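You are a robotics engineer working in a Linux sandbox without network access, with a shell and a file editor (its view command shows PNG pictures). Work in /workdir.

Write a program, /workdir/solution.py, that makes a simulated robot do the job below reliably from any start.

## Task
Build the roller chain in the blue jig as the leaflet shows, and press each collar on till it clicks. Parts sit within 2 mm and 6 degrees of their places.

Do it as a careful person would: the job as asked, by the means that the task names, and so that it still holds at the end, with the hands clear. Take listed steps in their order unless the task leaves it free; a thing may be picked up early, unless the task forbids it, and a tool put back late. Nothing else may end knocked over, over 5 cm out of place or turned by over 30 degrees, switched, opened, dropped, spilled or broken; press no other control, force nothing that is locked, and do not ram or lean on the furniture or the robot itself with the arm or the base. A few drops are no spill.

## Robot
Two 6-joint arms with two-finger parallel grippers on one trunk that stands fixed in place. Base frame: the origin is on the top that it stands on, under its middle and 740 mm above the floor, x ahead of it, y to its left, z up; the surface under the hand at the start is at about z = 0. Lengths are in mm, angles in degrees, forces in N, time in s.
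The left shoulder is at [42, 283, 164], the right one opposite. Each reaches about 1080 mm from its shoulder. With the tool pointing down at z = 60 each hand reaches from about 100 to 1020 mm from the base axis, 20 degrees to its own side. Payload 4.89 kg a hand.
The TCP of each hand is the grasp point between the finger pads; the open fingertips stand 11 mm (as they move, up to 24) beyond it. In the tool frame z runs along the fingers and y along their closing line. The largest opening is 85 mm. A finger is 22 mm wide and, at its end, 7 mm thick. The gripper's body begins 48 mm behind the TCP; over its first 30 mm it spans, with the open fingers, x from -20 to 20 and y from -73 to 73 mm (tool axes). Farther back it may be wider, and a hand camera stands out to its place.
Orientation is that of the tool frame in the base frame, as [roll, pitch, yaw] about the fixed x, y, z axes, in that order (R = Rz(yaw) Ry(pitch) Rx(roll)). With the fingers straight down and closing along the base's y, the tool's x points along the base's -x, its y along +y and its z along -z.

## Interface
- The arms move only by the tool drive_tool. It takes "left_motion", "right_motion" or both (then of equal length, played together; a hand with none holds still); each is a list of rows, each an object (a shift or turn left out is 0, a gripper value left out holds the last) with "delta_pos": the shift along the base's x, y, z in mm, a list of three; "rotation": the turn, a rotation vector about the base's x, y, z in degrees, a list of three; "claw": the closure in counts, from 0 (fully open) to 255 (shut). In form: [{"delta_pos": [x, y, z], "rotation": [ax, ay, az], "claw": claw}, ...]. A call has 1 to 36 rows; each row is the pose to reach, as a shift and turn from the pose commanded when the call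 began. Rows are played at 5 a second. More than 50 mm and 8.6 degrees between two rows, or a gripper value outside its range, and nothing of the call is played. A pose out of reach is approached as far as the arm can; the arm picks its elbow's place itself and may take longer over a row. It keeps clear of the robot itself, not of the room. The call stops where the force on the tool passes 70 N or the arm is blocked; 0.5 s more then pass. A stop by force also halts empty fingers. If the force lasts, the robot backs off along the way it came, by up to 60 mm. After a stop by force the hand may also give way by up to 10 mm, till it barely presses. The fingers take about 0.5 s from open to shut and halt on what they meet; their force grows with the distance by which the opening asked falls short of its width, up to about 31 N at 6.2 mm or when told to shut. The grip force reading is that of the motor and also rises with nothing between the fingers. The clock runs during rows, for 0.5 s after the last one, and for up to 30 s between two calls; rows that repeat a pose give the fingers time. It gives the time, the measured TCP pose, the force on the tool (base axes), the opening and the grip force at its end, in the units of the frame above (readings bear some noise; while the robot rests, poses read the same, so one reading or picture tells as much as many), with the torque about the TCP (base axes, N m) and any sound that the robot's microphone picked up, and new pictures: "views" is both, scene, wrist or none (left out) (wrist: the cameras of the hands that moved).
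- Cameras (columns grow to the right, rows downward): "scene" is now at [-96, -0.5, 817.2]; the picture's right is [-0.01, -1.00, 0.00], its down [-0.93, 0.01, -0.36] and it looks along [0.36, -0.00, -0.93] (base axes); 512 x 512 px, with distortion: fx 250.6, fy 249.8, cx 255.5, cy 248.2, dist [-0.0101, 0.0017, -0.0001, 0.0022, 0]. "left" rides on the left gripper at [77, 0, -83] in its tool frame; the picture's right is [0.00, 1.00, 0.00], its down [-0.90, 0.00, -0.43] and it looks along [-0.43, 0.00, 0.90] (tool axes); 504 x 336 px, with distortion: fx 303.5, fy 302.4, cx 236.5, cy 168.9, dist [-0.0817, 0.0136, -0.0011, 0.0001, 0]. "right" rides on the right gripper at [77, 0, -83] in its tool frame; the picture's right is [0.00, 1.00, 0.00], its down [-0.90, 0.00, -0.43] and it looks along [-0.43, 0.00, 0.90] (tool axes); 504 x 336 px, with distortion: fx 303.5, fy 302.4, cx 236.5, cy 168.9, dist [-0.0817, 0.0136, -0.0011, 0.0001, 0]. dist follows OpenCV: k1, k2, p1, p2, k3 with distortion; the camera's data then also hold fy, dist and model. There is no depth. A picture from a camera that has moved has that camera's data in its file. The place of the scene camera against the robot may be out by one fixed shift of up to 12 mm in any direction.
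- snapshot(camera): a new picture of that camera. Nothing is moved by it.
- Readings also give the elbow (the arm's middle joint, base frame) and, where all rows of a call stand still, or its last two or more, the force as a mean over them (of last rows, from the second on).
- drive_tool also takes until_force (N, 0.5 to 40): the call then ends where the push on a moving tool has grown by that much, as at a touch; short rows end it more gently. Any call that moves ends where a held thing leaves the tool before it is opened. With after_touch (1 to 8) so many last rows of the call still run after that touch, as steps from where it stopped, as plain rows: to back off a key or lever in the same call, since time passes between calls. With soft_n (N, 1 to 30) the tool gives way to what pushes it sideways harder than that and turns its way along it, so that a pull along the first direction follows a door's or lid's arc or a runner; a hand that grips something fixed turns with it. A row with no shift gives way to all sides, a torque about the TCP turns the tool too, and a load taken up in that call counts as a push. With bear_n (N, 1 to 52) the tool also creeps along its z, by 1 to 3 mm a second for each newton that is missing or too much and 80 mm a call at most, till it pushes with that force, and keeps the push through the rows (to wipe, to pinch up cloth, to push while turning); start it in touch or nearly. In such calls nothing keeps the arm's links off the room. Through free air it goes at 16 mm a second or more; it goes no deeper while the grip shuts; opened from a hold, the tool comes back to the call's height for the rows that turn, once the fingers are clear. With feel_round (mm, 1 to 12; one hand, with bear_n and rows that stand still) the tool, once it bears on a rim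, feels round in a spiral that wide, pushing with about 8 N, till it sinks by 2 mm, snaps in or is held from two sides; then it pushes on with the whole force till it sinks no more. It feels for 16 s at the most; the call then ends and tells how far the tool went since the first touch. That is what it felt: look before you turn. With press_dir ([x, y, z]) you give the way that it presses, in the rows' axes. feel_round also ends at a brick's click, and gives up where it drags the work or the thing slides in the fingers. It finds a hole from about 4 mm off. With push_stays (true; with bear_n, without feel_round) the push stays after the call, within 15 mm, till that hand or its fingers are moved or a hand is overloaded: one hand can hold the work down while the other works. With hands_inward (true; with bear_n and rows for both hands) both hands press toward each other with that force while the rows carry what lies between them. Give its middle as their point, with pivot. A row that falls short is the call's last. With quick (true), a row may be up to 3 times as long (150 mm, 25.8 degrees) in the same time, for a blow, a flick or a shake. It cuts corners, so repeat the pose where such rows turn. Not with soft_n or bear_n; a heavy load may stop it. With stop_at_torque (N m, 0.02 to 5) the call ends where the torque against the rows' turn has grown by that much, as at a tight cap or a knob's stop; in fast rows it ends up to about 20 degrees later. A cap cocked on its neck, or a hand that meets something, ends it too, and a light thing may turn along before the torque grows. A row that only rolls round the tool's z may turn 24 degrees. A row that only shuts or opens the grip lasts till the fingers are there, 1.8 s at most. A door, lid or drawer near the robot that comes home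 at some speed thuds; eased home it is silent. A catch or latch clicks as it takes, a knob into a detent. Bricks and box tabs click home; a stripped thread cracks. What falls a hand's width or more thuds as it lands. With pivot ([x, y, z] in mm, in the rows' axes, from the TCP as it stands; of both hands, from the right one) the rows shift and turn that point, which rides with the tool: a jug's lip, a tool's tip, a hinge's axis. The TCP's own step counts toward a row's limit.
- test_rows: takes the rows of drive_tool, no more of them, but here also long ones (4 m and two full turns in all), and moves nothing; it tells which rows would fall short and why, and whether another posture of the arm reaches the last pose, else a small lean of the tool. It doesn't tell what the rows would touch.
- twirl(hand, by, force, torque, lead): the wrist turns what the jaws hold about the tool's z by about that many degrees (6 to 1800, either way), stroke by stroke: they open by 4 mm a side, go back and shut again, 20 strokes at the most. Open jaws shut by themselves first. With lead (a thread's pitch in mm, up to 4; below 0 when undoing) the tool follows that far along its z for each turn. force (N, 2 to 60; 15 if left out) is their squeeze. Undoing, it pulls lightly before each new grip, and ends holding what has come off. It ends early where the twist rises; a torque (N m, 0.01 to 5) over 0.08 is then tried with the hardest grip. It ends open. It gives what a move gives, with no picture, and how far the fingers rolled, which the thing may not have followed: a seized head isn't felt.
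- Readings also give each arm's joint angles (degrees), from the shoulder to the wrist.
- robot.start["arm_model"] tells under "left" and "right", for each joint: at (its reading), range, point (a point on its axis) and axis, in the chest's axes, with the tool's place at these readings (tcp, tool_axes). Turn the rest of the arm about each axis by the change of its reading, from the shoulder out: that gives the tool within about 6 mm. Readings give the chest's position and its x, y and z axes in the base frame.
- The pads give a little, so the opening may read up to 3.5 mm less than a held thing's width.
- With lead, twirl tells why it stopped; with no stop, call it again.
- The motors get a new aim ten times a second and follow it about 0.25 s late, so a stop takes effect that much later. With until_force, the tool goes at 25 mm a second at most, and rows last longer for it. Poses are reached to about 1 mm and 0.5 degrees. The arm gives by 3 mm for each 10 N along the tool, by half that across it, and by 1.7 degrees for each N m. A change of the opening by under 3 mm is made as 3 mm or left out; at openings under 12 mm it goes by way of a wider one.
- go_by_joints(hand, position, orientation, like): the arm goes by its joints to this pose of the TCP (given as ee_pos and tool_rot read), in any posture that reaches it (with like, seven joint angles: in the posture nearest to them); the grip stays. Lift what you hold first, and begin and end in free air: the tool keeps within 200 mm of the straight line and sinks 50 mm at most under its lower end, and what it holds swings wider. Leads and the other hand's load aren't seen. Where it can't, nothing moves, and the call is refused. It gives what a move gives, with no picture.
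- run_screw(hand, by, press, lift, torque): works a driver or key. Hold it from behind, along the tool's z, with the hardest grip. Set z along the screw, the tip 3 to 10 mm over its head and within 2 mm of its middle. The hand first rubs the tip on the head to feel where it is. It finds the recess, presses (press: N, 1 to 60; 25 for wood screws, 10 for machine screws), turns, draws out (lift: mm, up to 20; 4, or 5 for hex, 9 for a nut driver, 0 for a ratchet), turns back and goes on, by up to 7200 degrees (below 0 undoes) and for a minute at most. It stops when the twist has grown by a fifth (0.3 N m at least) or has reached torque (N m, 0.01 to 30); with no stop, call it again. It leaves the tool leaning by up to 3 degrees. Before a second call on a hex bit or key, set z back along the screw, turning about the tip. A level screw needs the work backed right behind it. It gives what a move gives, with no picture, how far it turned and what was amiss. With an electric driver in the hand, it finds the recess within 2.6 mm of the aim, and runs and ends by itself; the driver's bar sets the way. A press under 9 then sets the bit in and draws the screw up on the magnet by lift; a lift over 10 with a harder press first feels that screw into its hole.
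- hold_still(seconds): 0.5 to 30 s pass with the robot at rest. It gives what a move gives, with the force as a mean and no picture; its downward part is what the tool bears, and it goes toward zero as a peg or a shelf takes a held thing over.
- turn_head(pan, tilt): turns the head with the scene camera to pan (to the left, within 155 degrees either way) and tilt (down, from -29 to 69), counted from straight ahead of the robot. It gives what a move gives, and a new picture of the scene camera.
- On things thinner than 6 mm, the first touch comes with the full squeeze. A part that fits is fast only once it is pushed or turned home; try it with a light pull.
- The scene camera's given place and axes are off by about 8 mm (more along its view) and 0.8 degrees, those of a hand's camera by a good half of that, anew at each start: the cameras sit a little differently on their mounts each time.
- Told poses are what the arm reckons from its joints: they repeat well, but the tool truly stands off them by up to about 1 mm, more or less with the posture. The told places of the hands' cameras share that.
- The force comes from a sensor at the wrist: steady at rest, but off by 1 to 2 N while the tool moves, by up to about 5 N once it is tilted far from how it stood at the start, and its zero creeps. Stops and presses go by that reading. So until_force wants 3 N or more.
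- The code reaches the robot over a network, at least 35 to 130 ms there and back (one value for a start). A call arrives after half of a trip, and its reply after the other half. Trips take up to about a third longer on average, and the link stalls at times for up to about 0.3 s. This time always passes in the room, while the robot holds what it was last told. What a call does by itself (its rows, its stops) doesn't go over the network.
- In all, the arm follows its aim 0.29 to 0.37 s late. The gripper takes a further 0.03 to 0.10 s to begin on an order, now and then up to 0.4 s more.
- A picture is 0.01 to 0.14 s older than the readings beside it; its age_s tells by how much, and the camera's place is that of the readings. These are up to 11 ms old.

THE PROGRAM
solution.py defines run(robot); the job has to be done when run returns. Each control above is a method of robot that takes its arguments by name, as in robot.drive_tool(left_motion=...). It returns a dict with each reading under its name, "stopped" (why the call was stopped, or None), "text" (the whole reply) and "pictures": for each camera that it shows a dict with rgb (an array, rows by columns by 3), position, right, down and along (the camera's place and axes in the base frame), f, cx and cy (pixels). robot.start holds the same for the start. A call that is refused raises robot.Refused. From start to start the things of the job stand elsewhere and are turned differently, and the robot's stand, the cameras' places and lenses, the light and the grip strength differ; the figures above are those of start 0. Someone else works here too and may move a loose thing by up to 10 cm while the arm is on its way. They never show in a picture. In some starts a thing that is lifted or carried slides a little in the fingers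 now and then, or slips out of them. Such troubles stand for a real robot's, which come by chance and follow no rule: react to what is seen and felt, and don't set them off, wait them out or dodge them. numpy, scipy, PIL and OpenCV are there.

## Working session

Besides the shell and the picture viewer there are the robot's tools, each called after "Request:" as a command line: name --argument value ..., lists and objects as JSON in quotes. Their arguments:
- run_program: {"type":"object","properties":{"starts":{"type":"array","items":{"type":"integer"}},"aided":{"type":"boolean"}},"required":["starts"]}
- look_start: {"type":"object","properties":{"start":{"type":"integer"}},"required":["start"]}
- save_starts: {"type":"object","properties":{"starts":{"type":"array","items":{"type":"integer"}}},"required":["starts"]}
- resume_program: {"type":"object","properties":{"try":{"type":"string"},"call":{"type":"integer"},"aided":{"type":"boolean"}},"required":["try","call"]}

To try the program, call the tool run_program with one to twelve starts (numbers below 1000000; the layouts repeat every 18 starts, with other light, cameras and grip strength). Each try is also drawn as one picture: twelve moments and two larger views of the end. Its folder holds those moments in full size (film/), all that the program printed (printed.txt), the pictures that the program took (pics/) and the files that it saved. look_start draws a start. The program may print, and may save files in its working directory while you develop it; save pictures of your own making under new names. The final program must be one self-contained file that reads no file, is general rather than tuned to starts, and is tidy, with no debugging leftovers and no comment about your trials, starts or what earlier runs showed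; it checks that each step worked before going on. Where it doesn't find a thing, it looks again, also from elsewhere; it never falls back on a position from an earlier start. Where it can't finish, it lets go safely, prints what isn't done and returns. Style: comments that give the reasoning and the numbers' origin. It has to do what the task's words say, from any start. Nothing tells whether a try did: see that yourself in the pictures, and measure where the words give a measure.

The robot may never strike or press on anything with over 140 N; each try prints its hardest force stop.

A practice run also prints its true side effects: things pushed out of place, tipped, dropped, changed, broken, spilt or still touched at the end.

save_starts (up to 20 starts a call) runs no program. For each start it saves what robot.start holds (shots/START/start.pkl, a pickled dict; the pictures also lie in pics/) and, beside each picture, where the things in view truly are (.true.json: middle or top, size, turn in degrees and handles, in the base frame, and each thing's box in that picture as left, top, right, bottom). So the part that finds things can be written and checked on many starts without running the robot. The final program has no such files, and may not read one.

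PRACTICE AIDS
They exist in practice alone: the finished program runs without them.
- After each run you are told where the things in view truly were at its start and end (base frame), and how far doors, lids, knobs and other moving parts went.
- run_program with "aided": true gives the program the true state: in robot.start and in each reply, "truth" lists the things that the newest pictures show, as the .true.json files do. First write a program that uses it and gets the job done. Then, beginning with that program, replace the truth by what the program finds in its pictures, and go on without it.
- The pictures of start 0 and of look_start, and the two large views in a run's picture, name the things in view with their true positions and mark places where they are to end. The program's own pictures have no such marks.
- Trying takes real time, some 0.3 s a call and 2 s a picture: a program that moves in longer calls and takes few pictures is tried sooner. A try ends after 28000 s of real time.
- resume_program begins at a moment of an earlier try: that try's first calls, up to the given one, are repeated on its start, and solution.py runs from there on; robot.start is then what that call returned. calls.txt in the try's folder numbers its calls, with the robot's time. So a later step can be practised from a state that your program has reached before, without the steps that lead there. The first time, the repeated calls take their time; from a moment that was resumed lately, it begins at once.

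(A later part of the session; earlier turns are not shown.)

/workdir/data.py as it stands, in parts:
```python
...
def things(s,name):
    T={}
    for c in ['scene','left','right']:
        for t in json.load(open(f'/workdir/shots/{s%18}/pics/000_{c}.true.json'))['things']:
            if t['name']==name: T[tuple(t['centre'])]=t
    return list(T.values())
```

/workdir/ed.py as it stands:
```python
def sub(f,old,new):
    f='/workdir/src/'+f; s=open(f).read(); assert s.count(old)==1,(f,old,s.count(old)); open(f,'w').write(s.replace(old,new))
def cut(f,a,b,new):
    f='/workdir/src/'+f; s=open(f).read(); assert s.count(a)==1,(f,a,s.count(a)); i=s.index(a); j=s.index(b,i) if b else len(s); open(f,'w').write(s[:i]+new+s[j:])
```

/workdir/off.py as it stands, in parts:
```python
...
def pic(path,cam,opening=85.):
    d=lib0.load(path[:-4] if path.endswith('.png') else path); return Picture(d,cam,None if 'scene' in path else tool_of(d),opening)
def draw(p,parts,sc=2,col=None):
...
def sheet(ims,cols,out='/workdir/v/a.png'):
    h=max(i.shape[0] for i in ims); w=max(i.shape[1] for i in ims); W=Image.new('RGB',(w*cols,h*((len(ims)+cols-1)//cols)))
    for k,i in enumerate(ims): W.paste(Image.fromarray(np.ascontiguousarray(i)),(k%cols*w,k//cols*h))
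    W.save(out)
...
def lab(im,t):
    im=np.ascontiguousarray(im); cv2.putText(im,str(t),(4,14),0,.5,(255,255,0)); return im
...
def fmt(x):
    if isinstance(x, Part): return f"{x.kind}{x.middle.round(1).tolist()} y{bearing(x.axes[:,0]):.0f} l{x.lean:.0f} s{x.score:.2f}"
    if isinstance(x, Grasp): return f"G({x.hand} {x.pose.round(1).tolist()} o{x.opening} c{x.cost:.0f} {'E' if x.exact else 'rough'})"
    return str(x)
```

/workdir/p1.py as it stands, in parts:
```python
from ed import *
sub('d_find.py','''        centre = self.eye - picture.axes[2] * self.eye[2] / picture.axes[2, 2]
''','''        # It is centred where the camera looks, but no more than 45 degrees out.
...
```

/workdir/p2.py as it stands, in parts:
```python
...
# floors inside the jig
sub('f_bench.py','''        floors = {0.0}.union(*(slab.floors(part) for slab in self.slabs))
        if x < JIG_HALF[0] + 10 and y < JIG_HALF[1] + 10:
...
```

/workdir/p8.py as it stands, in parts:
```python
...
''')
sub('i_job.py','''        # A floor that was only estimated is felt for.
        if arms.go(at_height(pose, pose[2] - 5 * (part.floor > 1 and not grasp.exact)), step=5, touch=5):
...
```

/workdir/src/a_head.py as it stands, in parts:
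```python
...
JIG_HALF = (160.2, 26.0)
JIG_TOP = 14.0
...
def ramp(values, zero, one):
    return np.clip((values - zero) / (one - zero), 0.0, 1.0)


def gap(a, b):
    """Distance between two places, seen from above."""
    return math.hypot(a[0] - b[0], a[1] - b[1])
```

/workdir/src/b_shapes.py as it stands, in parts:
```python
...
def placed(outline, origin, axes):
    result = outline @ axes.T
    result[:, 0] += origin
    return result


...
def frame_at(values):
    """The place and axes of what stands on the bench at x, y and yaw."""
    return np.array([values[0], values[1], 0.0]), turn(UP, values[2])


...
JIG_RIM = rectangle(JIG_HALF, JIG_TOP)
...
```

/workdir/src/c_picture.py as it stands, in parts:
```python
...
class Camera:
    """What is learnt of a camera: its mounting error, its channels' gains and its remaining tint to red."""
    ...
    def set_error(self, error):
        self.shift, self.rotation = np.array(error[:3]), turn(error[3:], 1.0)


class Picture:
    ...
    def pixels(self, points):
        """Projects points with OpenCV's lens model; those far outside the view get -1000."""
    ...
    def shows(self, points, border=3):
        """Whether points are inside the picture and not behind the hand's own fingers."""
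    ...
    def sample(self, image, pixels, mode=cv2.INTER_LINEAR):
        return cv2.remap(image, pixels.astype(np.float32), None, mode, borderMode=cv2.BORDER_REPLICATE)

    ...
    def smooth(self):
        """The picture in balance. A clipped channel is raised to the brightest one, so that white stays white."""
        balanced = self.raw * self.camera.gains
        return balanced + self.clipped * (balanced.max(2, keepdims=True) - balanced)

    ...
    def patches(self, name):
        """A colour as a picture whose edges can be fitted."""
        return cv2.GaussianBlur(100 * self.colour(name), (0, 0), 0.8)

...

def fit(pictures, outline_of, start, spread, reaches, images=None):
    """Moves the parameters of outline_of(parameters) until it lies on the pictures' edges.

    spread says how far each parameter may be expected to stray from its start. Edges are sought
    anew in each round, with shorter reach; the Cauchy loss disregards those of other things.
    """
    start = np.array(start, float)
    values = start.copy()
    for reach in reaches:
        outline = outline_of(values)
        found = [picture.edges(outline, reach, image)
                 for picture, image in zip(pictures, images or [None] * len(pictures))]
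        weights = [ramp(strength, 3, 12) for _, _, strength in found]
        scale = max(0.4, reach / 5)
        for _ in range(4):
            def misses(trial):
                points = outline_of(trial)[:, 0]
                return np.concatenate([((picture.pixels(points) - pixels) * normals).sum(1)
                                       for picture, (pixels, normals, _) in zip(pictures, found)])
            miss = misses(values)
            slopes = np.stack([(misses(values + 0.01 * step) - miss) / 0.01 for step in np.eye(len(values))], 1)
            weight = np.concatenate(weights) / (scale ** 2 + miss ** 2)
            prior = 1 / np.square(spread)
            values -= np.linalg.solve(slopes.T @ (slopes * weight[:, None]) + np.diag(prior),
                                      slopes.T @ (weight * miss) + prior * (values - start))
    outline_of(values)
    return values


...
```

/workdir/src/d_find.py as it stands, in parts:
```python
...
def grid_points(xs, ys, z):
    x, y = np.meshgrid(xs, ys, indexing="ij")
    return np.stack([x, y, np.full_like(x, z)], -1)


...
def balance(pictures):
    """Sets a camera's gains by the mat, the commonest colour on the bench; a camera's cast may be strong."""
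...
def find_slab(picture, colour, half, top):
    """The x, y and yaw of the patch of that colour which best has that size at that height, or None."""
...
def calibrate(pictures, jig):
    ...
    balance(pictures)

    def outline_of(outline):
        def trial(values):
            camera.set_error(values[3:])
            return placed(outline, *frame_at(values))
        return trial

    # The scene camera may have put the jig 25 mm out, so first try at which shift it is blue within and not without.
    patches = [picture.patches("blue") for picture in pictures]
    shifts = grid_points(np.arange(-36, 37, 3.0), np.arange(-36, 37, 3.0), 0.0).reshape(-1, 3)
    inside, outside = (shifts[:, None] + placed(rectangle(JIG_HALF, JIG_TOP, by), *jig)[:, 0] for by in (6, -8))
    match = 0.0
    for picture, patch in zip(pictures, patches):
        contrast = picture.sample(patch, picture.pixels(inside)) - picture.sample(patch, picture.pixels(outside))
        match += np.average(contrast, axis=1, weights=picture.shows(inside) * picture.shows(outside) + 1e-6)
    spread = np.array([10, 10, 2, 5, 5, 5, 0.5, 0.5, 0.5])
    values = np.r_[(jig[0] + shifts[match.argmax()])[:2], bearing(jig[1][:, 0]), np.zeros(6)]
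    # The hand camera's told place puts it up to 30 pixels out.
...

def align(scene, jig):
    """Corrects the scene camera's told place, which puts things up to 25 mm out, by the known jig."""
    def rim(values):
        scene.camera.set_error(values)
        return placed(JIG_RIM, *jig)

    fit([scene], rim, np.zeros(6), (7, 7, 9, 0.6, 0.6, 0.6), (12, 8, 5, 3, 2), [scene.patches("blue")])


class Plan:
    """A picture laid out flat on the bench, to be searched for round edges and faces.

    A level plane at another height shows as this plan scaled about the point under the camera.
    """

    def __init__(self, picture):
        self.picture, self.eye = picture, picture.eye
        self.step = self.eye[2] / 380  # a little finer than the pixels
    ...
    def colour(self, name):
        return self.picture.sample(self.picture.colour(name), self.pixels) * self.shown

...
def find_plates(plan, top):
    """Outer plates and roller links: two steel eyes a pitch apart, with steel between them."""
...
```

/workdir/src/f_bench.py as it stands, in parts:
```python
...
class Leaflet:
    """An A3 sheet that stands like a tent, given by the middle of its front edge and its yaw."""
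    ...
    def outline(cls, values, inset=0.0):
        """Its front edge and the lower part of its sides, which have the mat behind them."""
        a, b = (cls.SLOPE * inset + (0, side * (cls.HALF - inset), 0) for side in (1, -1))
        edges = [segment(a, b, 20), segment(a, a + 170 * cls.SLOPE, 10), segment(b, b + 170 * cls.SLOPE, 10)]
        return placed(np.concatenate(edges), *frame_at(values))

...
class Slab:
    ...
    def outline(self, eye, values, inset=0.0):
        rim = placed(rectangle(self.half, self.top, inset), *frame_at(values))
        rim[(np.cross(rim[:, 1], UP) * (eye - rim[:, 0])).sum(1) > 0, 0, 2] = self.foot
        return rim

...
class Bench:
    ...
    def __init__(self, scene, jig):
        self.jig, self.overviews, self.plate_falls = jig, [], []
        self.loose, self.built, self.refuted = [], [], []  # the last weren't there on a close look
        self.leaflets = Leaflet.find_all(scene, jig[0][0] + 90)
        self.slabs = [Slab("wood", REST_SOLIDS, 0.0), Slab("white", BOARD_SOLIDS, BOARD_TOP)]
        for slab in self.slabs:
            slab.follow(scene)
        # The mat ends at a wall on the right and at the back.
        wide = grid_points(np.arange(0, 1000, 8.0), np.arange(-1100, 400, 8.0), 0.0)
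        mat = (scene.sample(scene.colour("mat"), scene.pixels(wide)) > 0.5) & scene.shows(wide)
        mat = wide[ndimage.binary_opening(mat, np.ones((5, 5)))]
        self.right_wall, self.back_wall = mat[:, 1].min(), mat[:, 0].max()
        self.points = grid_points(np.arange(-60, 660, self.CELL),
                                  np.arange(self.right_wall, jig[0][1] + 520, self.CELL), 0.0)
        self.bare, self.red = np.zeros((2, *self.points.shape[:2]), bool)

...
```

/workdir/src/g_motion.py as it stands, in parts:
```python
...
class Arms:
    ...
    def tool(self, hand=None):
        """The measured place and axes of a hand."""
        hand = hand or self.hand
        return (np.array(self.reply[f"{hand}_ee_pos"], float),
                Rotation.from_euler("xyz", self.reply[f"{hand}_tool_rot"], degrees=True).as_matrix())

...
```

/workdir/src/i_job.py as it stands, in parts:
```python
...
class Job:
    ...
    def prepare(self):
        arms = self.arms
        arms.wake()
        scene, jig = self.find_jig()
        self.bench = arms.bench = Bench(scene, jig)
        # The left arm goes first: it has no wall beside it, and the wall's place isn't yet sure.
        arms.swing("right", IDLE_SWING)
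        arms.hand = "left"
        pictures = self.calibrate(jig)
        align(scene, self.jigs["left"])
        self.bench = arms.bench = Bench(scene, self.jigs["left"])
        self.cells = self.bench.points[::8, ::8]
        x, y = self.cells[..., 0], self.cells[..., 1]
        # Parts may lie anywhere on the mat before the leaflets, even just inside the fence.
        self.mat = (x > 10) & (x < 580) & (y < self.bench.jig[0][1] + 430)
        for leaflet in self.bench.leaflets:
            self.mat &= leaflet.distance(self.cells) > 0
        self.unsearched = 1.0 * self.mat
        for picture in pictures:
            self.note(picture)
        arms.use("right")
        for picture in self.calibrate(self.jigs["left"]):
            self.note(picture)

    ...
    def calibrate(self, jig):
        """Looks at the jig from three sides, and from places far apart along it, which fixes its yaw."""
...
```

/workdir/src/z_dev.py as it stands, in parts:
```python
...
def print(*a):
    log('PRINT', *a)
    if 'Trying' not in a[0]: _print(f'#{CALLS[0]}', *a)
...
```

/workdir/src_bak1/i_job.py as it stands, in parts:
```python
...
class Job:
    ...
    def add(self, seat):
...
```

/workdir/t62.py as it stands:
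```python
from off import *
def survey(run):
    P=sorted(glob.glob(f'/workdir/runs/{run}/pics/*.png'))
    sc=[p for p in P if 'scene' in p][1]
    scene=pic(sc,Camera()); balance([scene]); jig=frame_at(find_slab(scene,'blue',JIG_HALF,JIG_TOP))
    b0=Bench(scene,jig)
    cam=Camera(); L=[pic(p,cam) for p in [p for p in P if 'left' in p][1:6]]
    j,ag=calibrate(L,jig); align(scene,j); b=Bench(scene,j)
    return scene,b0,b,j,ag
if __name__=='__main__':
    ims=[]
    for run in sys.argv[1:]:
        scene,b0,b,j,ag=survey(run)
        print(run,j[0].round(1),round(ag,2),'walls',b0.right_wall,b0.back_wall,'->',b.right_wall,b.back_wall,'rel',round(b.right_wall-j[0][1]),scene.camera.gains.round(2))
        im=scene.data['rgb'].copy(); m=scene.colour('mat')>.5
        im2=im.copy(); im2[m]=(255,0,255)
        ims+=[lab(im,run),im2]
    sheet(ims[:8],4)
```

View /workdir/v/a.png

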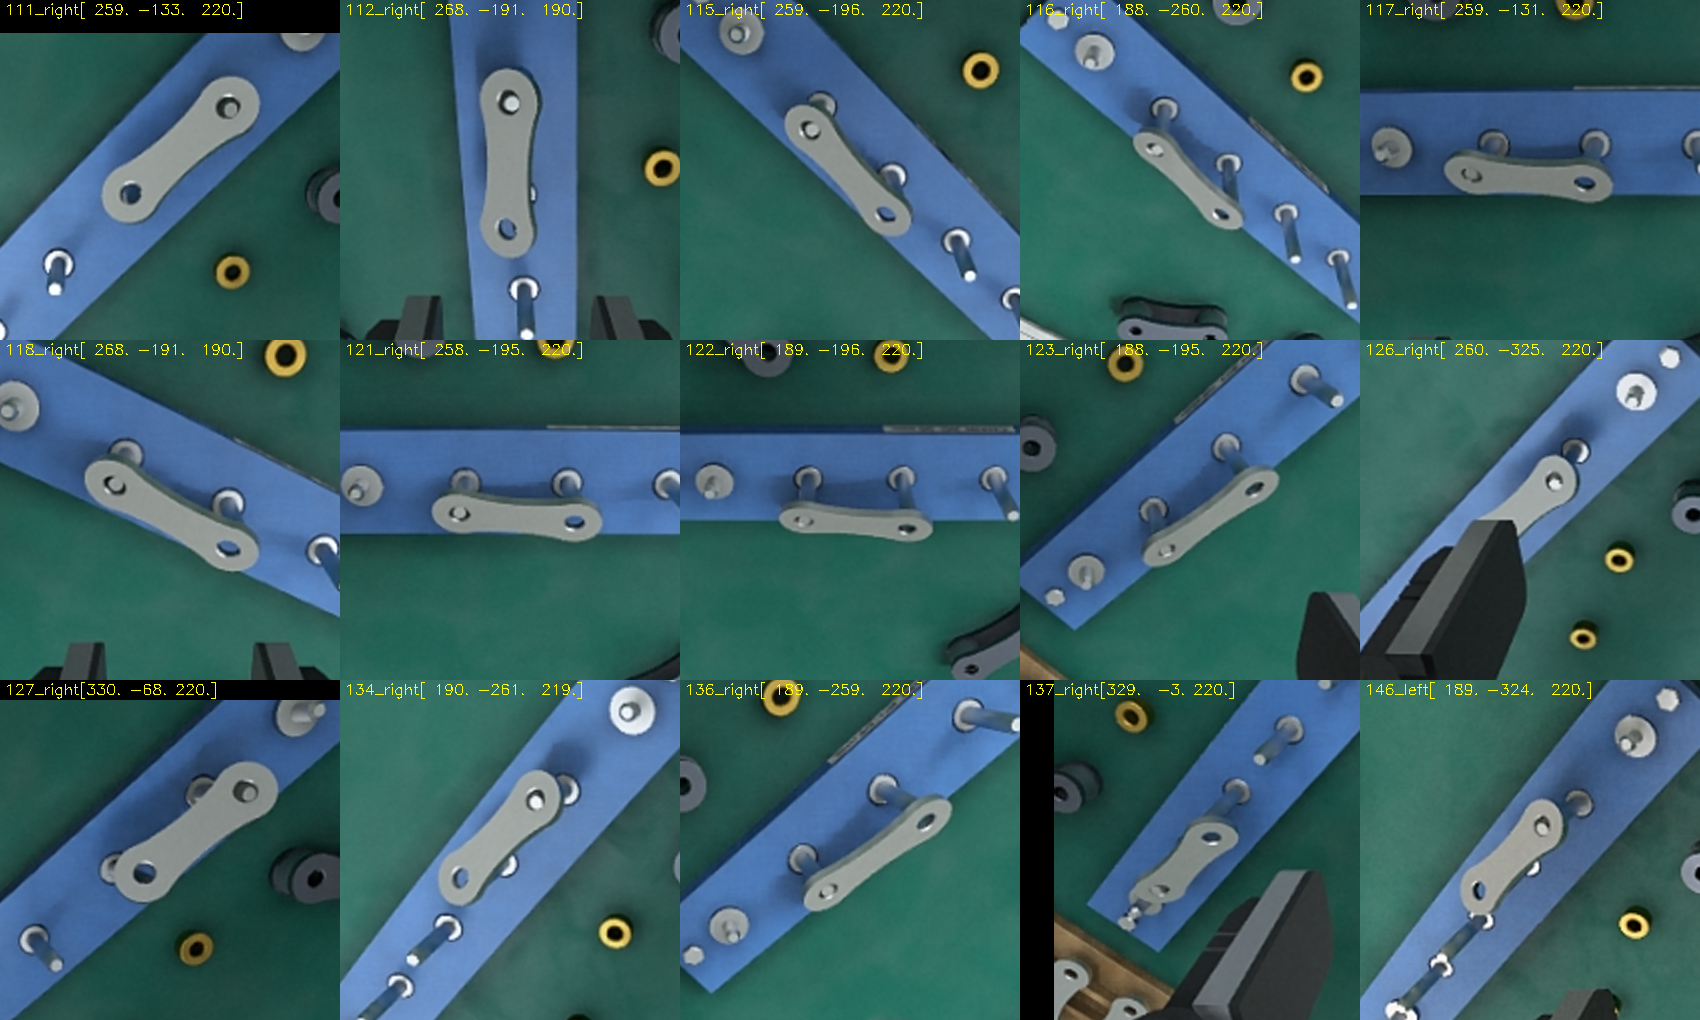

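```bash
cd /workdir && sed -n 68,92p runs/047_start201/calls.txt | tr '\n' ';'; python3 - <<'E'
from off import *
ims=[]
for n in (91,97,98,99,104,106,108,109):
    p=pic(f'/workdir/runs/047_start201/pics/{n:03d}_right.png',Camera())
    ims.append(lab(p.data['rgb'].copy(),str(n)+str(p.tool[0].round())))
sheet(ims,4)
E
cat runs/047_start201/pics/104_right.json | head -30
```

```text
68 236.3 s drive_tool;69 238.0 s drive_tool;70 239.5 s drive_tool;71 240.8 s drive_tool;72 242.0 s drive_tool;73 245.3 s drive_tool;74 249.6 s drive_tool;75 253.2 s drive_tool;76 255.0 s drive_tool;77 256.9 s drive_tool;78 259.6 s drive_tool;79 260.9 s drive_tool;80 262.1 s drive_tool;81 263.4 s drive_tool;82 265.3 s drive_tool;83 270.3 s drive_tool;84 276.0 s drive_tool;85 281.9 s drive_tool;86 285.9 s drive_tool;87 288.3 s drive_tool;88 293.1 s drive_tool;89 298.6 s drive_tool;90 304.7 s drive_tool;91 309.4 s drive_tool;92 311.4 s drive_tool;{"position": [263.8, -266.5, 175.5], "right": [-1.0, 0.0017, -0.0033], "down": [0.0001, 0.9031, 0.4294], "along": [0.0037, 0.4294, -0.9031], "f": 303.5, "cx": 236.5, "cy": 168.9, "fy": 302.4, "dist": [-0.0817, 0.0136, -0.0011, 0.0001, 0], "model": "radial", "age_s": 0.021}
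```

View /workdir/v/a.png

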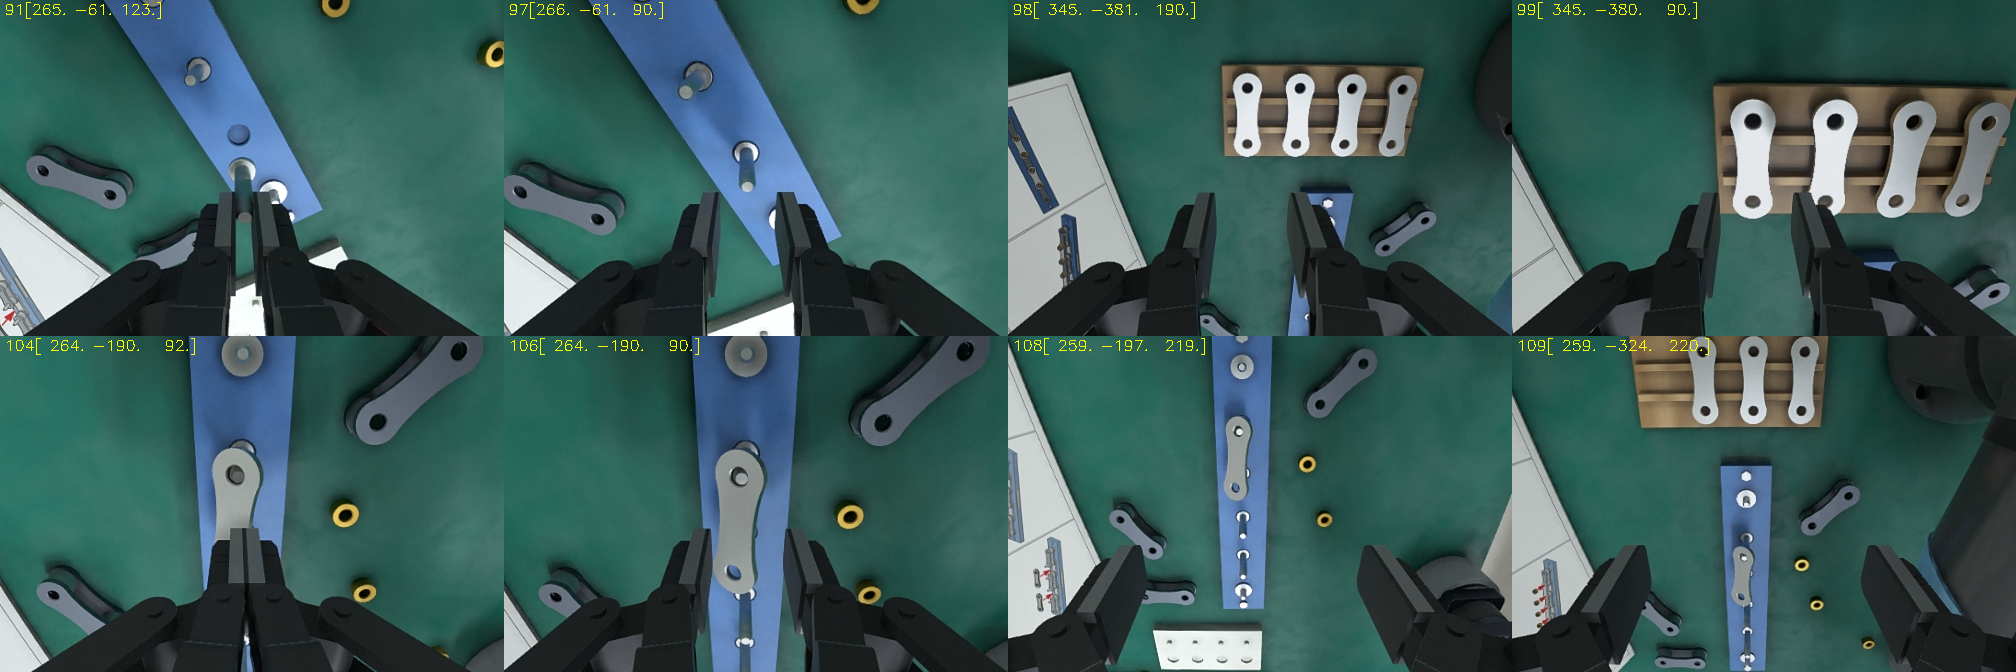

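```bash
cd /workdir && cat > t63.py <<'E'
from off import *
rows=[]
def scenes():
    for r in sorted(glob.glob('/workdir/runs/0[1-4]*')):
        P=sorted(glob.glob(r+'/pics/*scene.png'))
        if len(P)>1: yield os.path.basename(r),P[1]
    for r in sorted(glob.glob('/workdir/shots/*/pics/*scene.png')): yield 'shot'+r.split('/')[3],r
seen=set()
for run,f in scenes():
    key=run.split('start')[-1]
    if key in seen: continue
    seen.add(key)
    scene=pic(f,Camera()); balance([scene]); pl=find_slab(scene,'blue',JIG_HALF,JIG_TOP)
    if pl is None: print(run,'no jig'); continue
    wide = grid_points(np.arange(0, 1000, 8.0), np.arange(-1100, 400, 8.0), 0.0)
    px=scene.pixels(wide); m=(scene.sample(scene.colour("mat"), px) > 0.5) & scene.shows(wide)
    g=scene.sample(scene.smooth,px)[...,1]
    true=(wide[...,1]>pl[1]-470)&(wide[...,0]<700); false=(wide[...,1]<pl[1]-560)|(wide[...,0]>800)
    mo=wide[ndimage.binary_opening(m, np.ones((5, 5)))]
    rows.append((run,mo[:,1].min()-pl[1],mo[:,0].max()-pl[0],np.quantile(g[m&true],.995),(m&false).sum(),g[m&false].min() if (m&false).any() else 0,np.quantile(g[m&false],.1) if (m&false).any() else 0))
for r in rows:
    if r[4]>3 or abs(r[1]+500)>25: print(r[0],np.round(r[1:]))
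A=np.array([r[1:] for r in rows]); print(len(A)); print(np.quantile(A,[0,.05,.5,.95,1],axis=0).round())
E
time python3 t63.py
```

```text
044_start166 [-499.  473.  102.   30.  228.  229.]
047_start203 [-872.  577.  129.  397.  222.  225.]
047_start206 [-1031.   522.   115.   769.   201.   204.]
135
[[-1031.   458.   100.     0.     0.     0.]
 [ -518.   465.   103.     0.     0.     0.]
 [ -501.   480.   112.     0.     0.     0.]
 [ -490.   499.   127.     0.     0.     0.]
 [ -484.   577.   135.   769.   228.   229.]]
real	0m8.102s
user	0m7.124s
sys	0m0.746s
```

```bash
cd /workdir && python3 - <<'E'
from ed import *
sub('f_bench.py','''        # The mat ends at a wall on the right and at the back.
        wide = grid_points(np.arange(0, 1000, 8.0), np.arange(-1100, 400, 8.0), 0.0)
        mat = (scene.sample(scene.colour("mat"), scene.pixels(wide)) > 0.5) & scene.shows(wide)
''','''        # The mat ends at a wall on the right and at the back. Where the elbows' blue caps glint they have
        # the mat's hue, but are 200 or more bright in the balanced picture, and the mat 135 at the most.
        wide = grid_points(np.arange(0, 1000, 8.0), np.arange(-1100, 400, 8.0), 0.0)
        dull = scene.colour("mat") * (scene.smooth[..., 1] < 160)
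        mat = (scene.sample(dull, scene.pixels(wide)) > 0.5) & scene.shows(wide)
''')
E
sed -i 's/m=(scene.sample(scene.colour("mat"), px) > 0.5)/m=(scene.sample(scene.colour("mat")*(scene.smooth[...,1]<160), px) > 0.5)/' t63.py; python3 t63.py; python3 t62.py 047_start203 047_start206
cat > t64.py <<'E'
from off import *
run='047_start201'; cam=Camera()
L=[pic(f'/workdir/runs/{run}/pics/{n:03d}_right.png',cam) for n in (20,21,23,24,27)]
jig,ag=calibrate(L,frame_at((265,-140,90))); print(jig[0],ag)
for n in (106,108,109,111,112,115,116,117,118,121,122,123,127,134,136):
    p=pic(f'/workdir/runs/{run}/pics/{n:03d}_right.png',cam,31. if n in(106,112,118) else 85.); plan=Plan(p)
    print(n,p.tool[0].round())
    for top in (34.3,44,52,58.8,75):
        t=time.time(); F=[q for q in find_plates(plan,top) if gap(q.middle,(268,-190))<45]
        if F: print('    ',top,[fmt(q) for q in F],round(time.time()-t,2))
E
python3 t64.py
```

```text
135
[[-522.  458.  100.    0.    0.    0.]
 [-516.  465.  103.    0.    0.    0.]
 [-501.  480.  112.    0.    0.    0.]
 [-490.  495.  127.    0.    0.    0.]
 [-484.  504.  135.    0.    0.    0.]]
047_start203 [ 265.  -139.4    0. ] 0.89 walls -628.0 792.0 -> -668.0 832.0 rel -529 [0.95 0.96 0.9 ]
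047_start206 [265.5 -40.1   0. ] 0.9 walls -548.0 728.0 -> -540.0 736.0 rel -500 [0.99 0.97 0.81]
[ 264.54 -139.87    0.  ] 0.938068277507463
106 [ 264. -190.   90.]
     52 ['plate[268.2, -189.7, 50.1] y86 l15 s0.73'] 0.18
     58.8 ['plate[268.1, -190.7, 51.6] y86 l17 s0.77'] 0.2
108 [ 259. -197.  219.]
     44 ['plate[268.4, -190.1, 49.8] y-93 l29 s0.93'] 0.19
     52 ['plate[268.3, -190.3, 50.4] y-93 l30 s0.93'] 0.16
     58.8 ['plate[268.3, -190.4, 50.9] y-93 l30 s0.93'] 0.19
     75 ['plate[269.9, -195.1, 64.7] y85 l33 s0.64'] 0.19
109 [ 259. -324.  220.]
     52 ['plate[268.7, -187.6, 48.3] y87 l30 s0.94'] 0.16
     58.8 ['plate[268.6, -190.4, 51.8] y87 l31 s0.95'] 0.18
     75 ['plate[268.2, -198.3, 61.8] y86 l33 s0.92'] 0.19
111 [ 259. -133.  220.]
     34.3 ['plate[268.9, -190.7, 49.4] y-93 l8 s0.98'] 0.27
     44 ['plate[267.5, -190.4, 41.9] y-93 l0 s0.82'] 0.18
     52 ['plate[268.6, -190.9, 49.8] y-94 l0 s0.95'] 0.15
     58.8 ['plate[269.1, -190.8, 50.6] y-93 l9 s0.99'] 0.19
112 [ 268. -191.  190.]
     44 ['plate[268.7, -190.2, 50.9] y-93 l29 s0.97'] 0.18
     52 ['plate[268.7, -190.4, 51.3] y-93 l29 s0.97'] 0.17
     58.8 ['plate[268.7, -190.4, 51.6] y87 l29 s0.97'] 0.18
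     75 ['plate[270.4, -190.0, 50.4] y86 l30 s0.77'] 0.19
115 [ 259. -196.  220.]
     44 ['plate[268.5, -190.7, 51.5] y-93 l29 s0.97'] 0.26
     52 ['plate[268.4, -190.7, 51.8] y-94 l29 s0.97'] 0.2
     58.8 ['plate[268.5, -190.7, 51.7] y-93 l29 s0.97'] 0.19
     75 ['plate[265.2, -196.5, 74.2] y82 l16 s0.50'] 0.19
116 [ 188. -260.  220.]
     52 ['plate[268.2, -190.1, 49.9] y-92 l17 s0.80'] 0.13
     58.8 ['plate[266.4, -191.6, 53.4] y-93 l18 s0.81'] 0.15
117 [ 259. -131.  220.]
     34.3 ['plate[270.1, -191.4, 45.0] y-94 l13 s0.79'] 0.28
     44 ['plate[269.2, -190.8, 51.0] y-94 l29 s0.97'] 0.26
     52 ['plate[269.0, -190.7, 51.6] y-94 l29 s0.97'] 0.24
     58.8 ['plate[268.8, -190.6, 52.3] y-93 l29 s0.97'] 0.25
118 [ 268. -191.  190.]
     44 ['plate[268.7, -190.3, 51.9] y-93 l29 s0.95'] 0.15
     52 ['plate[268.6, -190.3, 52.0] y87 l29 s0.95'] 0.15
     58.8 ['plate[268.5, -190.4, 52.3] y86 l29 s0.95'] 0.17
121 [ 258. -195.  220.]
     34.3 ['plate[270.7, -189.1, 43.4] y-94 l13 s0.74'] 0.31
     44 ['plate[268.1, -190.2, 51.1] y-93 l16 s0.84'] 0.21
     52 ['plate[268.8, -190.5, 52.0] y-94 l29 s0.97'] 0.22
     58.8 ['plate[268.7, -190.5, 52.3] y-93 l29 s0.97'] 0.23
122 [ 189. -196.  220.]
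123 [ 188. -195.  220.]
     34.3 ['plate[272.4, -190.7, 43.1] y-96 l15 s0.78'] 0.26
     44 ['plate[270.5, -190.5, 46.5] y-95 l16 s0.78'] 0.21
127 [330. -68. 220.]
     44 ['plate[268.5, -190.9, 53.0] y-94 l28 s0.98'] 0.16
     52 ['plate[268.8, -190.7, 53.7] y-94 l28 s0.98'] 0.15
     58.8 ['plate[269.1, -190.5, 54.3] y-94 l28 s0.98'] 0.17
134 [ 190. -261.  219.]
     44 ['plate[268.4, -190.2, 50.2] y87 l29 s0.95'] 0.17
     52 ['plate[268.3, -190.8, 51.5] y-93 l29 s0.95'] 0.16
     58.8 ['plate[268.1, -191.3, 52.5] y-93 l30 s0.95'] 0.18
     75 ['plate[265.8, -201.8, 71.1] y-96 l26 s0.51'] 0.18
136 [ 189. -259.  220.]
     34.3 ['plate[271.7, -189.2, 44.4] y-93 l16 s0.76'] 0.27
     44 ['plate[269.3, -190.0, 48.9] y-93 l17 s0.81'] 0.18
     52 ['plate[267.9, -190.5, 51.5] y-93 l17 s0.84'] 0.17
```

```bash
cd /workdir && cat > t65.py <<'E'
from t62 import *
ims=[]
for run in sys.argv[1:]:
    P=sorted(glob.glob(f'/workdir/runs/{run}/pics/*.png'))
    scene,b0,b,j,ag=survey(run)
    s0=pic([p for p in P if 'scene' in p][1],Camera()); balance([s0]); print(find_slab(s0,'blue',JIG_HALF,JIG_TOP))
    print(scene.camera.shift,np.degrees(Rotation.from_matrix(scene.camera.rotation).as_rotvec()),scene.data['position'],[l.values for l in b0.leaflets],[l.values for l in b.leaflets])
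    for s in (s0,scene):
        im=draw(s,[placed(JIG_RIM,*j)],6); u=(s.pixels(j[0])*6).astype(int); ims.append(im[u[1]-250:u[1]+250,u[0]-400:u[0]+400])
    pt=cv2.resize((2.5*scene.patches('blue')).astype(np.uint8),None,fx=6,fy=6); ims.append(np.dstack([pt]*3)[u[1]-250:u[1]+250,u[0]-400:u[0]+400])
sheet(ims,3)
E
python3 t65.py 047_start203
```

```text
(295.383056640625, -123.99343872070312, 89.39049530029297)
[ 2.04 -7.8  -8.72] [-0.99 -0.34  0.21] [-96.5 -17.6 818.5] [array([ 489.95, -186.32,    1.61]), array([579.98, 446.92,  -0.35])] [array([ 521.6 , -195.38,    2.31]), array([608.35, 425.75,   0.29])]
```

View /workdir/v/a.png

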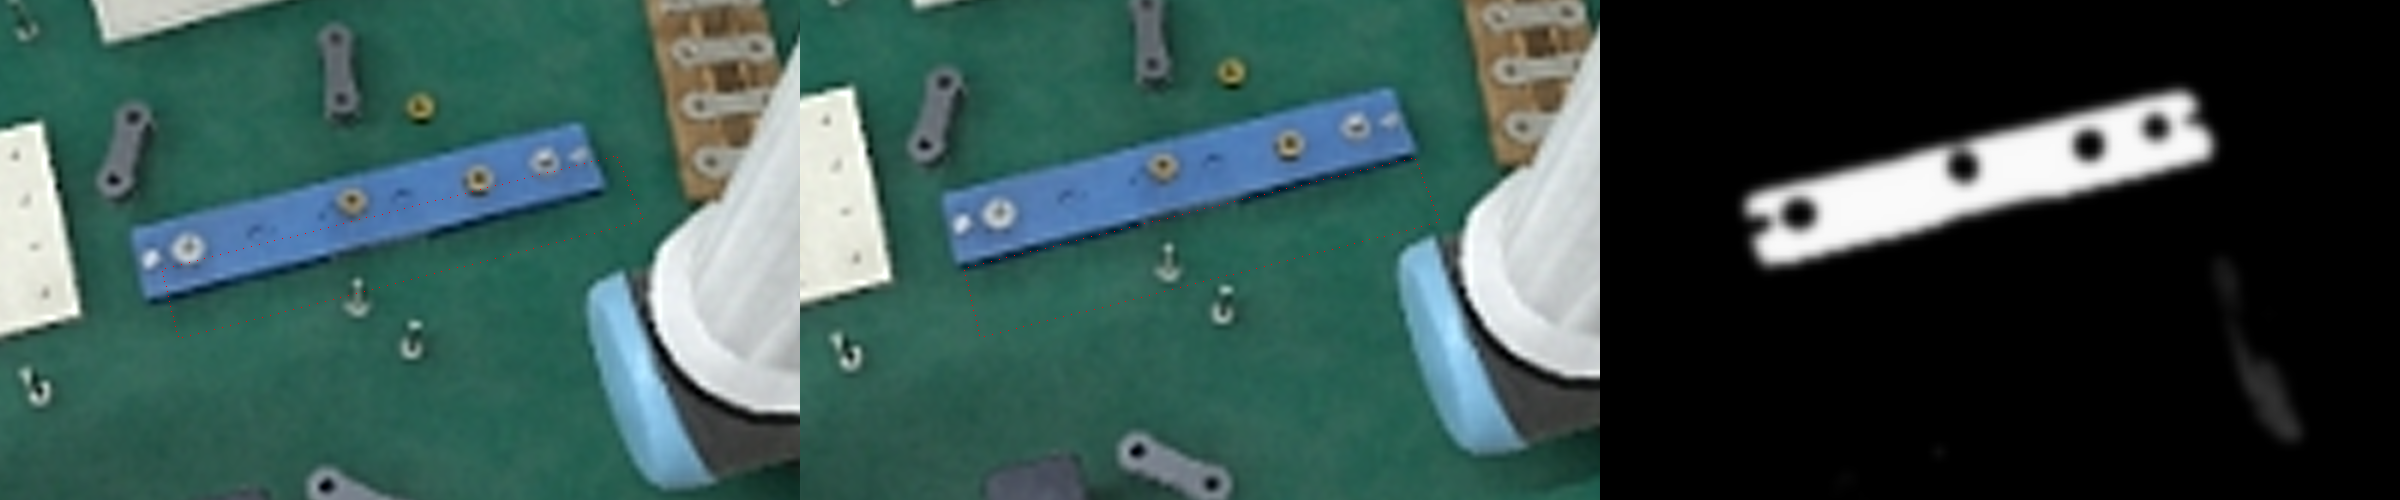

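```bash
cd /workdir && python3 - <<'E'
from ed import *
sub('c_picture.py','def fit(pictures, outline_of, start, spread, reaches, images=None):','def fit(pictures, outline_of, start, spread, reaches, images=None, first=0.0):')
sub('c_picture.py','''    spread says how far each parameter may be expected to stray from its start. Edges are sought
    anew in each round, with shorter reach; the Cauchy loss disregards those of other things.
''','''    spread says how far each parameter may be expected to stray from its start, and first is a guess at
    that. Edges are sought anew in each round, with shorter reach; the Cauchy loss disregards those of
    other things.
''')
sub('c_picture.py','    values = start.copy()\n','    values = start + first\n')
cut('d_find.py','def align(scene, jig):','class Plan:','''def align(scene, seen, jig):
    """Corrects the scene camera's told place by the known jig, which it had shown at seen."""
    def rim(values):
        scene.camera.set_error(values)
        return placed(JIG_RIM, *jig)

    # It may be out by more than half the jig's width, and would then take one long edge for the other.
    first = np.r_[scene.told_axes @ (jig[0] - seen[0]), 0, 0, 0]
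    fit([scene], rim, np.zeros(6), (7, 7, 9, 0.6, 0.6, 0.6), (5, 4, 3, 2), [scene.patches("blue")], first)


''')
sub('i_job.py','align(scene, self.jigs["left"])','align(scene, jig, self.jigs["left"])')
sub('d_find.py','may have put the jig 25 mm out','may have put the jig 35 mm out')
sub('d_find.py','np.arange(-36, 37, 3.0), np.arange(-36, 37, 3.0)','np.arange(-51, 52, 3.0), np.arange(-51, 52, 3.0)')
E
sed -i 's/align(scene,j);/align(scene,jig,j);/' t62.py
cat > t66.py <<'E'
from off import *
def scenes():
    for r in sorted(glob.glob('/workdir/runs/0[1-4]*')):
        P=sorted(glob.glob(r+'/pics/*scene.png'))
        if len(P)>1: yield os.path.basename(r),P[1],int(r.split('start')[-1])
seen=set(); rows=[]
for run,f,st in scenes():
    if st in seen: continue
    seen.add(st)
    scene=pic(f,Camera()); balance([scene]); pl=find_slab(scene,'blue',JIG_HALF,JIG_TOP)
    true=(215 if st%18==13 else 265.,-40+50*round((pl[1]+40)/50) if st%18!=11 else -240,90.)
    rows.append((run,st%18,pl,true,scene))
# the layouts' jig y by majority
import collections
Y={k:-40+50*round((np.median([r[2][1] for r in rows if r[1]==k])+40)/50) for k in range(18)}
out=[]
for run,k,pl,true,scene in rows:
    jig=frame_at((true[0],Y[k],90)); align(scene,frame_at(pl),jig); b=Bench(scene,jig)
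    again=find_slab(scene,'blue',JIG_HALF,JIG_TOP)
    lf=sorted(b.leaflets,key=lambda l:l.values[1])
    out.append((run,k,pl[0]-true[0],pl[1]-Y[k],again[0]-true[0],again[1]-Y[k],b.right_wall-Y[k],b.back_wall-true[0],len(lf),*lf[0].values,*[s.values is not None for s in b.slabs]))
A=np.array([o[2:] for o in out],float); K=np.array([o[1] for o in out])
print(len(A)); print(np.quantile(A,[0,.02,.5,.98,1],axis=0).round())
for k in range(18): A[K==k,7:10]-=np.median(A[K==k,7:10],axis=0)
print('leaflet',np.quantile(A[:,7:10],[0,.02,.5,.98,1],axis=0).round(1))
for o,a in zip(out,A):
    if abs(a[4]+500)>12 or abs(a[7])>10 or abs(a[8])>12 or abs(a[2])>4 or abs(a[3])>4 or a[6]!=2: print(o[0],o[1],a.round())
E
time python3 t66.py
```

```text
117
[[ -28.  -19.   -3.  -12. -512.  439.    1.  412. -303.  -10.    0.    0.]
 [ -22.  -15.   -2.   -8. -508.  455.    2.  413. -301.  -10.    0.    0.]
 [  -1.    1.   -1.    0. -500.  471.    2.  466.  -79.    2.    0.    1.]
 [  26.   20.    1.    0. -487.  479.    2.  488.   34.   13.    1.    1.]
 [  31.   30.    2.    1. -476.  479.    2.  489.   36.   13.    1.    1.]]
leaflet [[-6.1 -5.  -0.6]
 [-3.8 -3.  -0.4]
 [ 0.   0.   0. ]
 [ 3.5  3.6  0.4]
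 [ 5.7 14.9  1.3]]
015_start45 9 [  -2.    3.   -2.   -2. -492.  463.    2.    6.   15.    0.    0.    1.]
030_start81 9 [   9.    4.    0.  -12. -476.  439.    2.   -6.   -5.    0.    0.    1.]
040_start133 7 [  -8.   18.    0.    0. -492.  471.    1.   -4.    0.    0.    0.    1.]
040_start135 9 [ -13.    1.    0.   -7. -484.  455.    2.    0.    3.   -0.    0.    1.]
041_start153 9 [   4.    6.   -1.  -10. -484.  447.    2.   -2.   -3.   -0.    0.    1.]
047_start207 9 [  -2.   11.   -1.   -9. -492.  455.    2.    1.    0.    0.    0.    1.]
real	0m46.773s
user	0m39.737s
sys	0m8.255s
```

```bash
cd /workdir && python3 - <<'E'
from off import *
ims=[]
for run in ('040_start133','030_start81'):
    scene=pic(sorted(glob.glob(f'/workdir/runs/{run}/pics/*scene.png'))[1],Camera()); balance([scene]); pl=find_slab(scene,'blue',JIG_HALF,JIG_TOP)
    b=Bench(scene,frame_at(pl)); print([l.values for l in b.leaflets])
    ims+=[draw(scene,[Leaflet.outline(l.values) for l in b.leaflets],1),np.dstack([(255*scene.colour('grey')).astype(np.uint8)]*3)]
sheet(ims,4)
E
```

```text
[array([459.65,  52.17,   0.18])]
[array([483.16, -96.84,  11.05]), array([547.98, 489.14,   0.74])]
```

View /workdir/v/a.png

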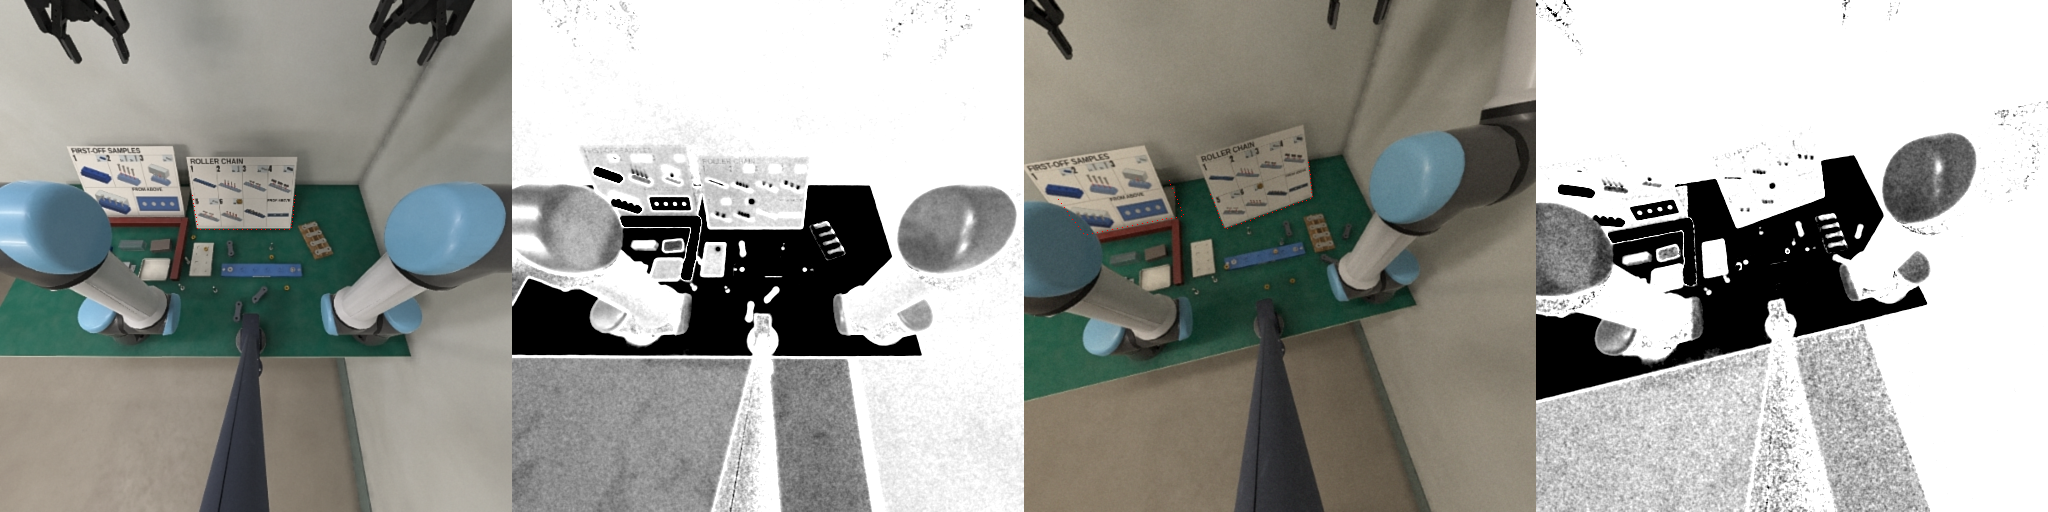

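```bash
cd /workdir && cat > t67.py <<'E'
from off import *
def scenes():
    for r in sorted(glob.glob('/workdir/runs/0[1-4]*')):
        P=sorted(glob.glob(r+'/pics/*scene.png'))
        if len(P)>1: yield os.path.basename(r),P[1],int(r.split('start')[-1])
def scores_of(scene,nearest,white):
    cls=Leaflet; white = cv2.GaussianBlur(white.astype(np.float32), (0, 0), 1.5)
    places = grid_points(np.arange(nearest, 640, 10.0), np.arange(-560, 760, 12.0), 0.0).reshape(-1, 3)
    yaws = np.arange(-24, 25, 4.0)
    if 'px' not in scene.__dict__: scene.px=[[scene.pixels(places[:, None] + cls.outline((0, 0, yaw), 14 * sign)[:, 0]) for sign in (1,-1)] for yaw in yaws]
    scores = np.array([scene.sample(white,a).mean(1)-scene.sample(white,b).mean(1) for a,b in scene.px])
    out=[]
    for _ in range(3):
        yaw, k = np.unravel_index(scores.argmax(), scores.shape); out.append((scores.max(),*places[k,:2]))
        scores[:, abs(places[:, 1] - places[k, 1]) < 1.8 * cls.HALF] = 0
    return out
seen=set(); R={}
for run,f,st in scenes():
    if st in seen: continue
    seen.add(st)
    scene=pic(f,Camera()); balance([scene]); pl=find_slab(scene,'blue',JIG_HALF,JIG_TOP)
    g=scene.smooth[...,1]
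    V={'grey':scene.colour('grey'),'bright':ramp(g,110,170),'bright2':ramp(g,120,200),'max':np.maximum(scene.colour('grey'),ramp(g,130,180)),'br*notmat':ramp(g,80,140)*(1-scene.colour('mat'))}
    for k,w in V.items(): R.setdefault(k,[]).append((run,scores_of(scene,pl[0]+90,w),pl))
for k,rows in R.items():
    S=np.array([[s[0] for s in r[1]] for r in rows]); print(k,np.quantile(S,[0,.05,.5,1],axis=0).T.round(2).tolist())
    base=R['grey']; bad=[r[0] for r,b in zip(rows,base) if any(min(gap(s[1:],t[1:]) for t in r[1][:2])>25 for s in b[1][:2])]
    print('   differs',bad)
E
time python3 t67.py
```

```text
grey [[0.79, 0.82, 0.91, 0.98], [0.38, 0.49, 0.64, 0.87], [0.0, 0.0, 0.16, 0.28]]
   differs []
bright [[0.75, 0.82, 0.87, 0.94], [0.54, 0.56, 0.68, 0.89], [0.0, 0.0, 0.18, 0.29]]
   differs ['010_start0', '010_start17', '015_start36', '015_start52', '017_start55', '017_start67', '030_start73', '030_start80', '030_start81', '031_start85', '031_start86', '032_start121', '032_start126', '032_start127', '040_start139', '041_start144', '041_start148', '041_start151', '044_start157', '047_start207', '047_start210', '047_start211']
bright2 [[0.61, 0.71, 0.8, 0.9], [0.48, 0.52, 0.62, 0.81], [0.0, 0.0, 0.17, 0.26]]
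   differs ['010_start0', '010_start17', '012_start37', '012_start38', '012_start43', '015_start40', '015_start44', '015_start50', '015_start52', '017_start55', '017_start58', '017_start60', '017_start61', '017_start67', '030_start73', '030_start74', '030_start79', '030_start80', '030_start81', '031_start103', '031_start85', '031_start86', '031_start89', '032_start122', '032_start125', '032_start126', '032_start128', '040_start139', '041_start144', '041_start148', '041_start151', '044_start157', '044_start160', '044_start166', '044_start172', '047_start206', '047_start207', '047_start210', '047_start211']
max [[0.78, 0.83, 0.91, 0.98], [0.49, 0.51, 0.64, 0.88], [0.0, 0.0, 0.11, 0.25]]
   differs []
br*notmat [[0.81, 0.85, 0.9, 0.97], [0.53, 0.56, 0.67, 0.92], [0.0, 0.0, 0.18, 0.31]]
   differs ['010_start0', '010_start17', '012_start49', '015_start52', '017_start54', '017_start55', '017_start56', '017_start67', '017_start71', '030_start73', '030_start76', '030_start80', '030_start81', '031_start85', '032_start121', '032_start126', '032_start127', '040_start139', '041_start143', '041_start144', '041_start152', '044_start157', '044_start166', '047_start211']
real	0m34.937s
user	0m36.292s
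sys	0m4.976s
```

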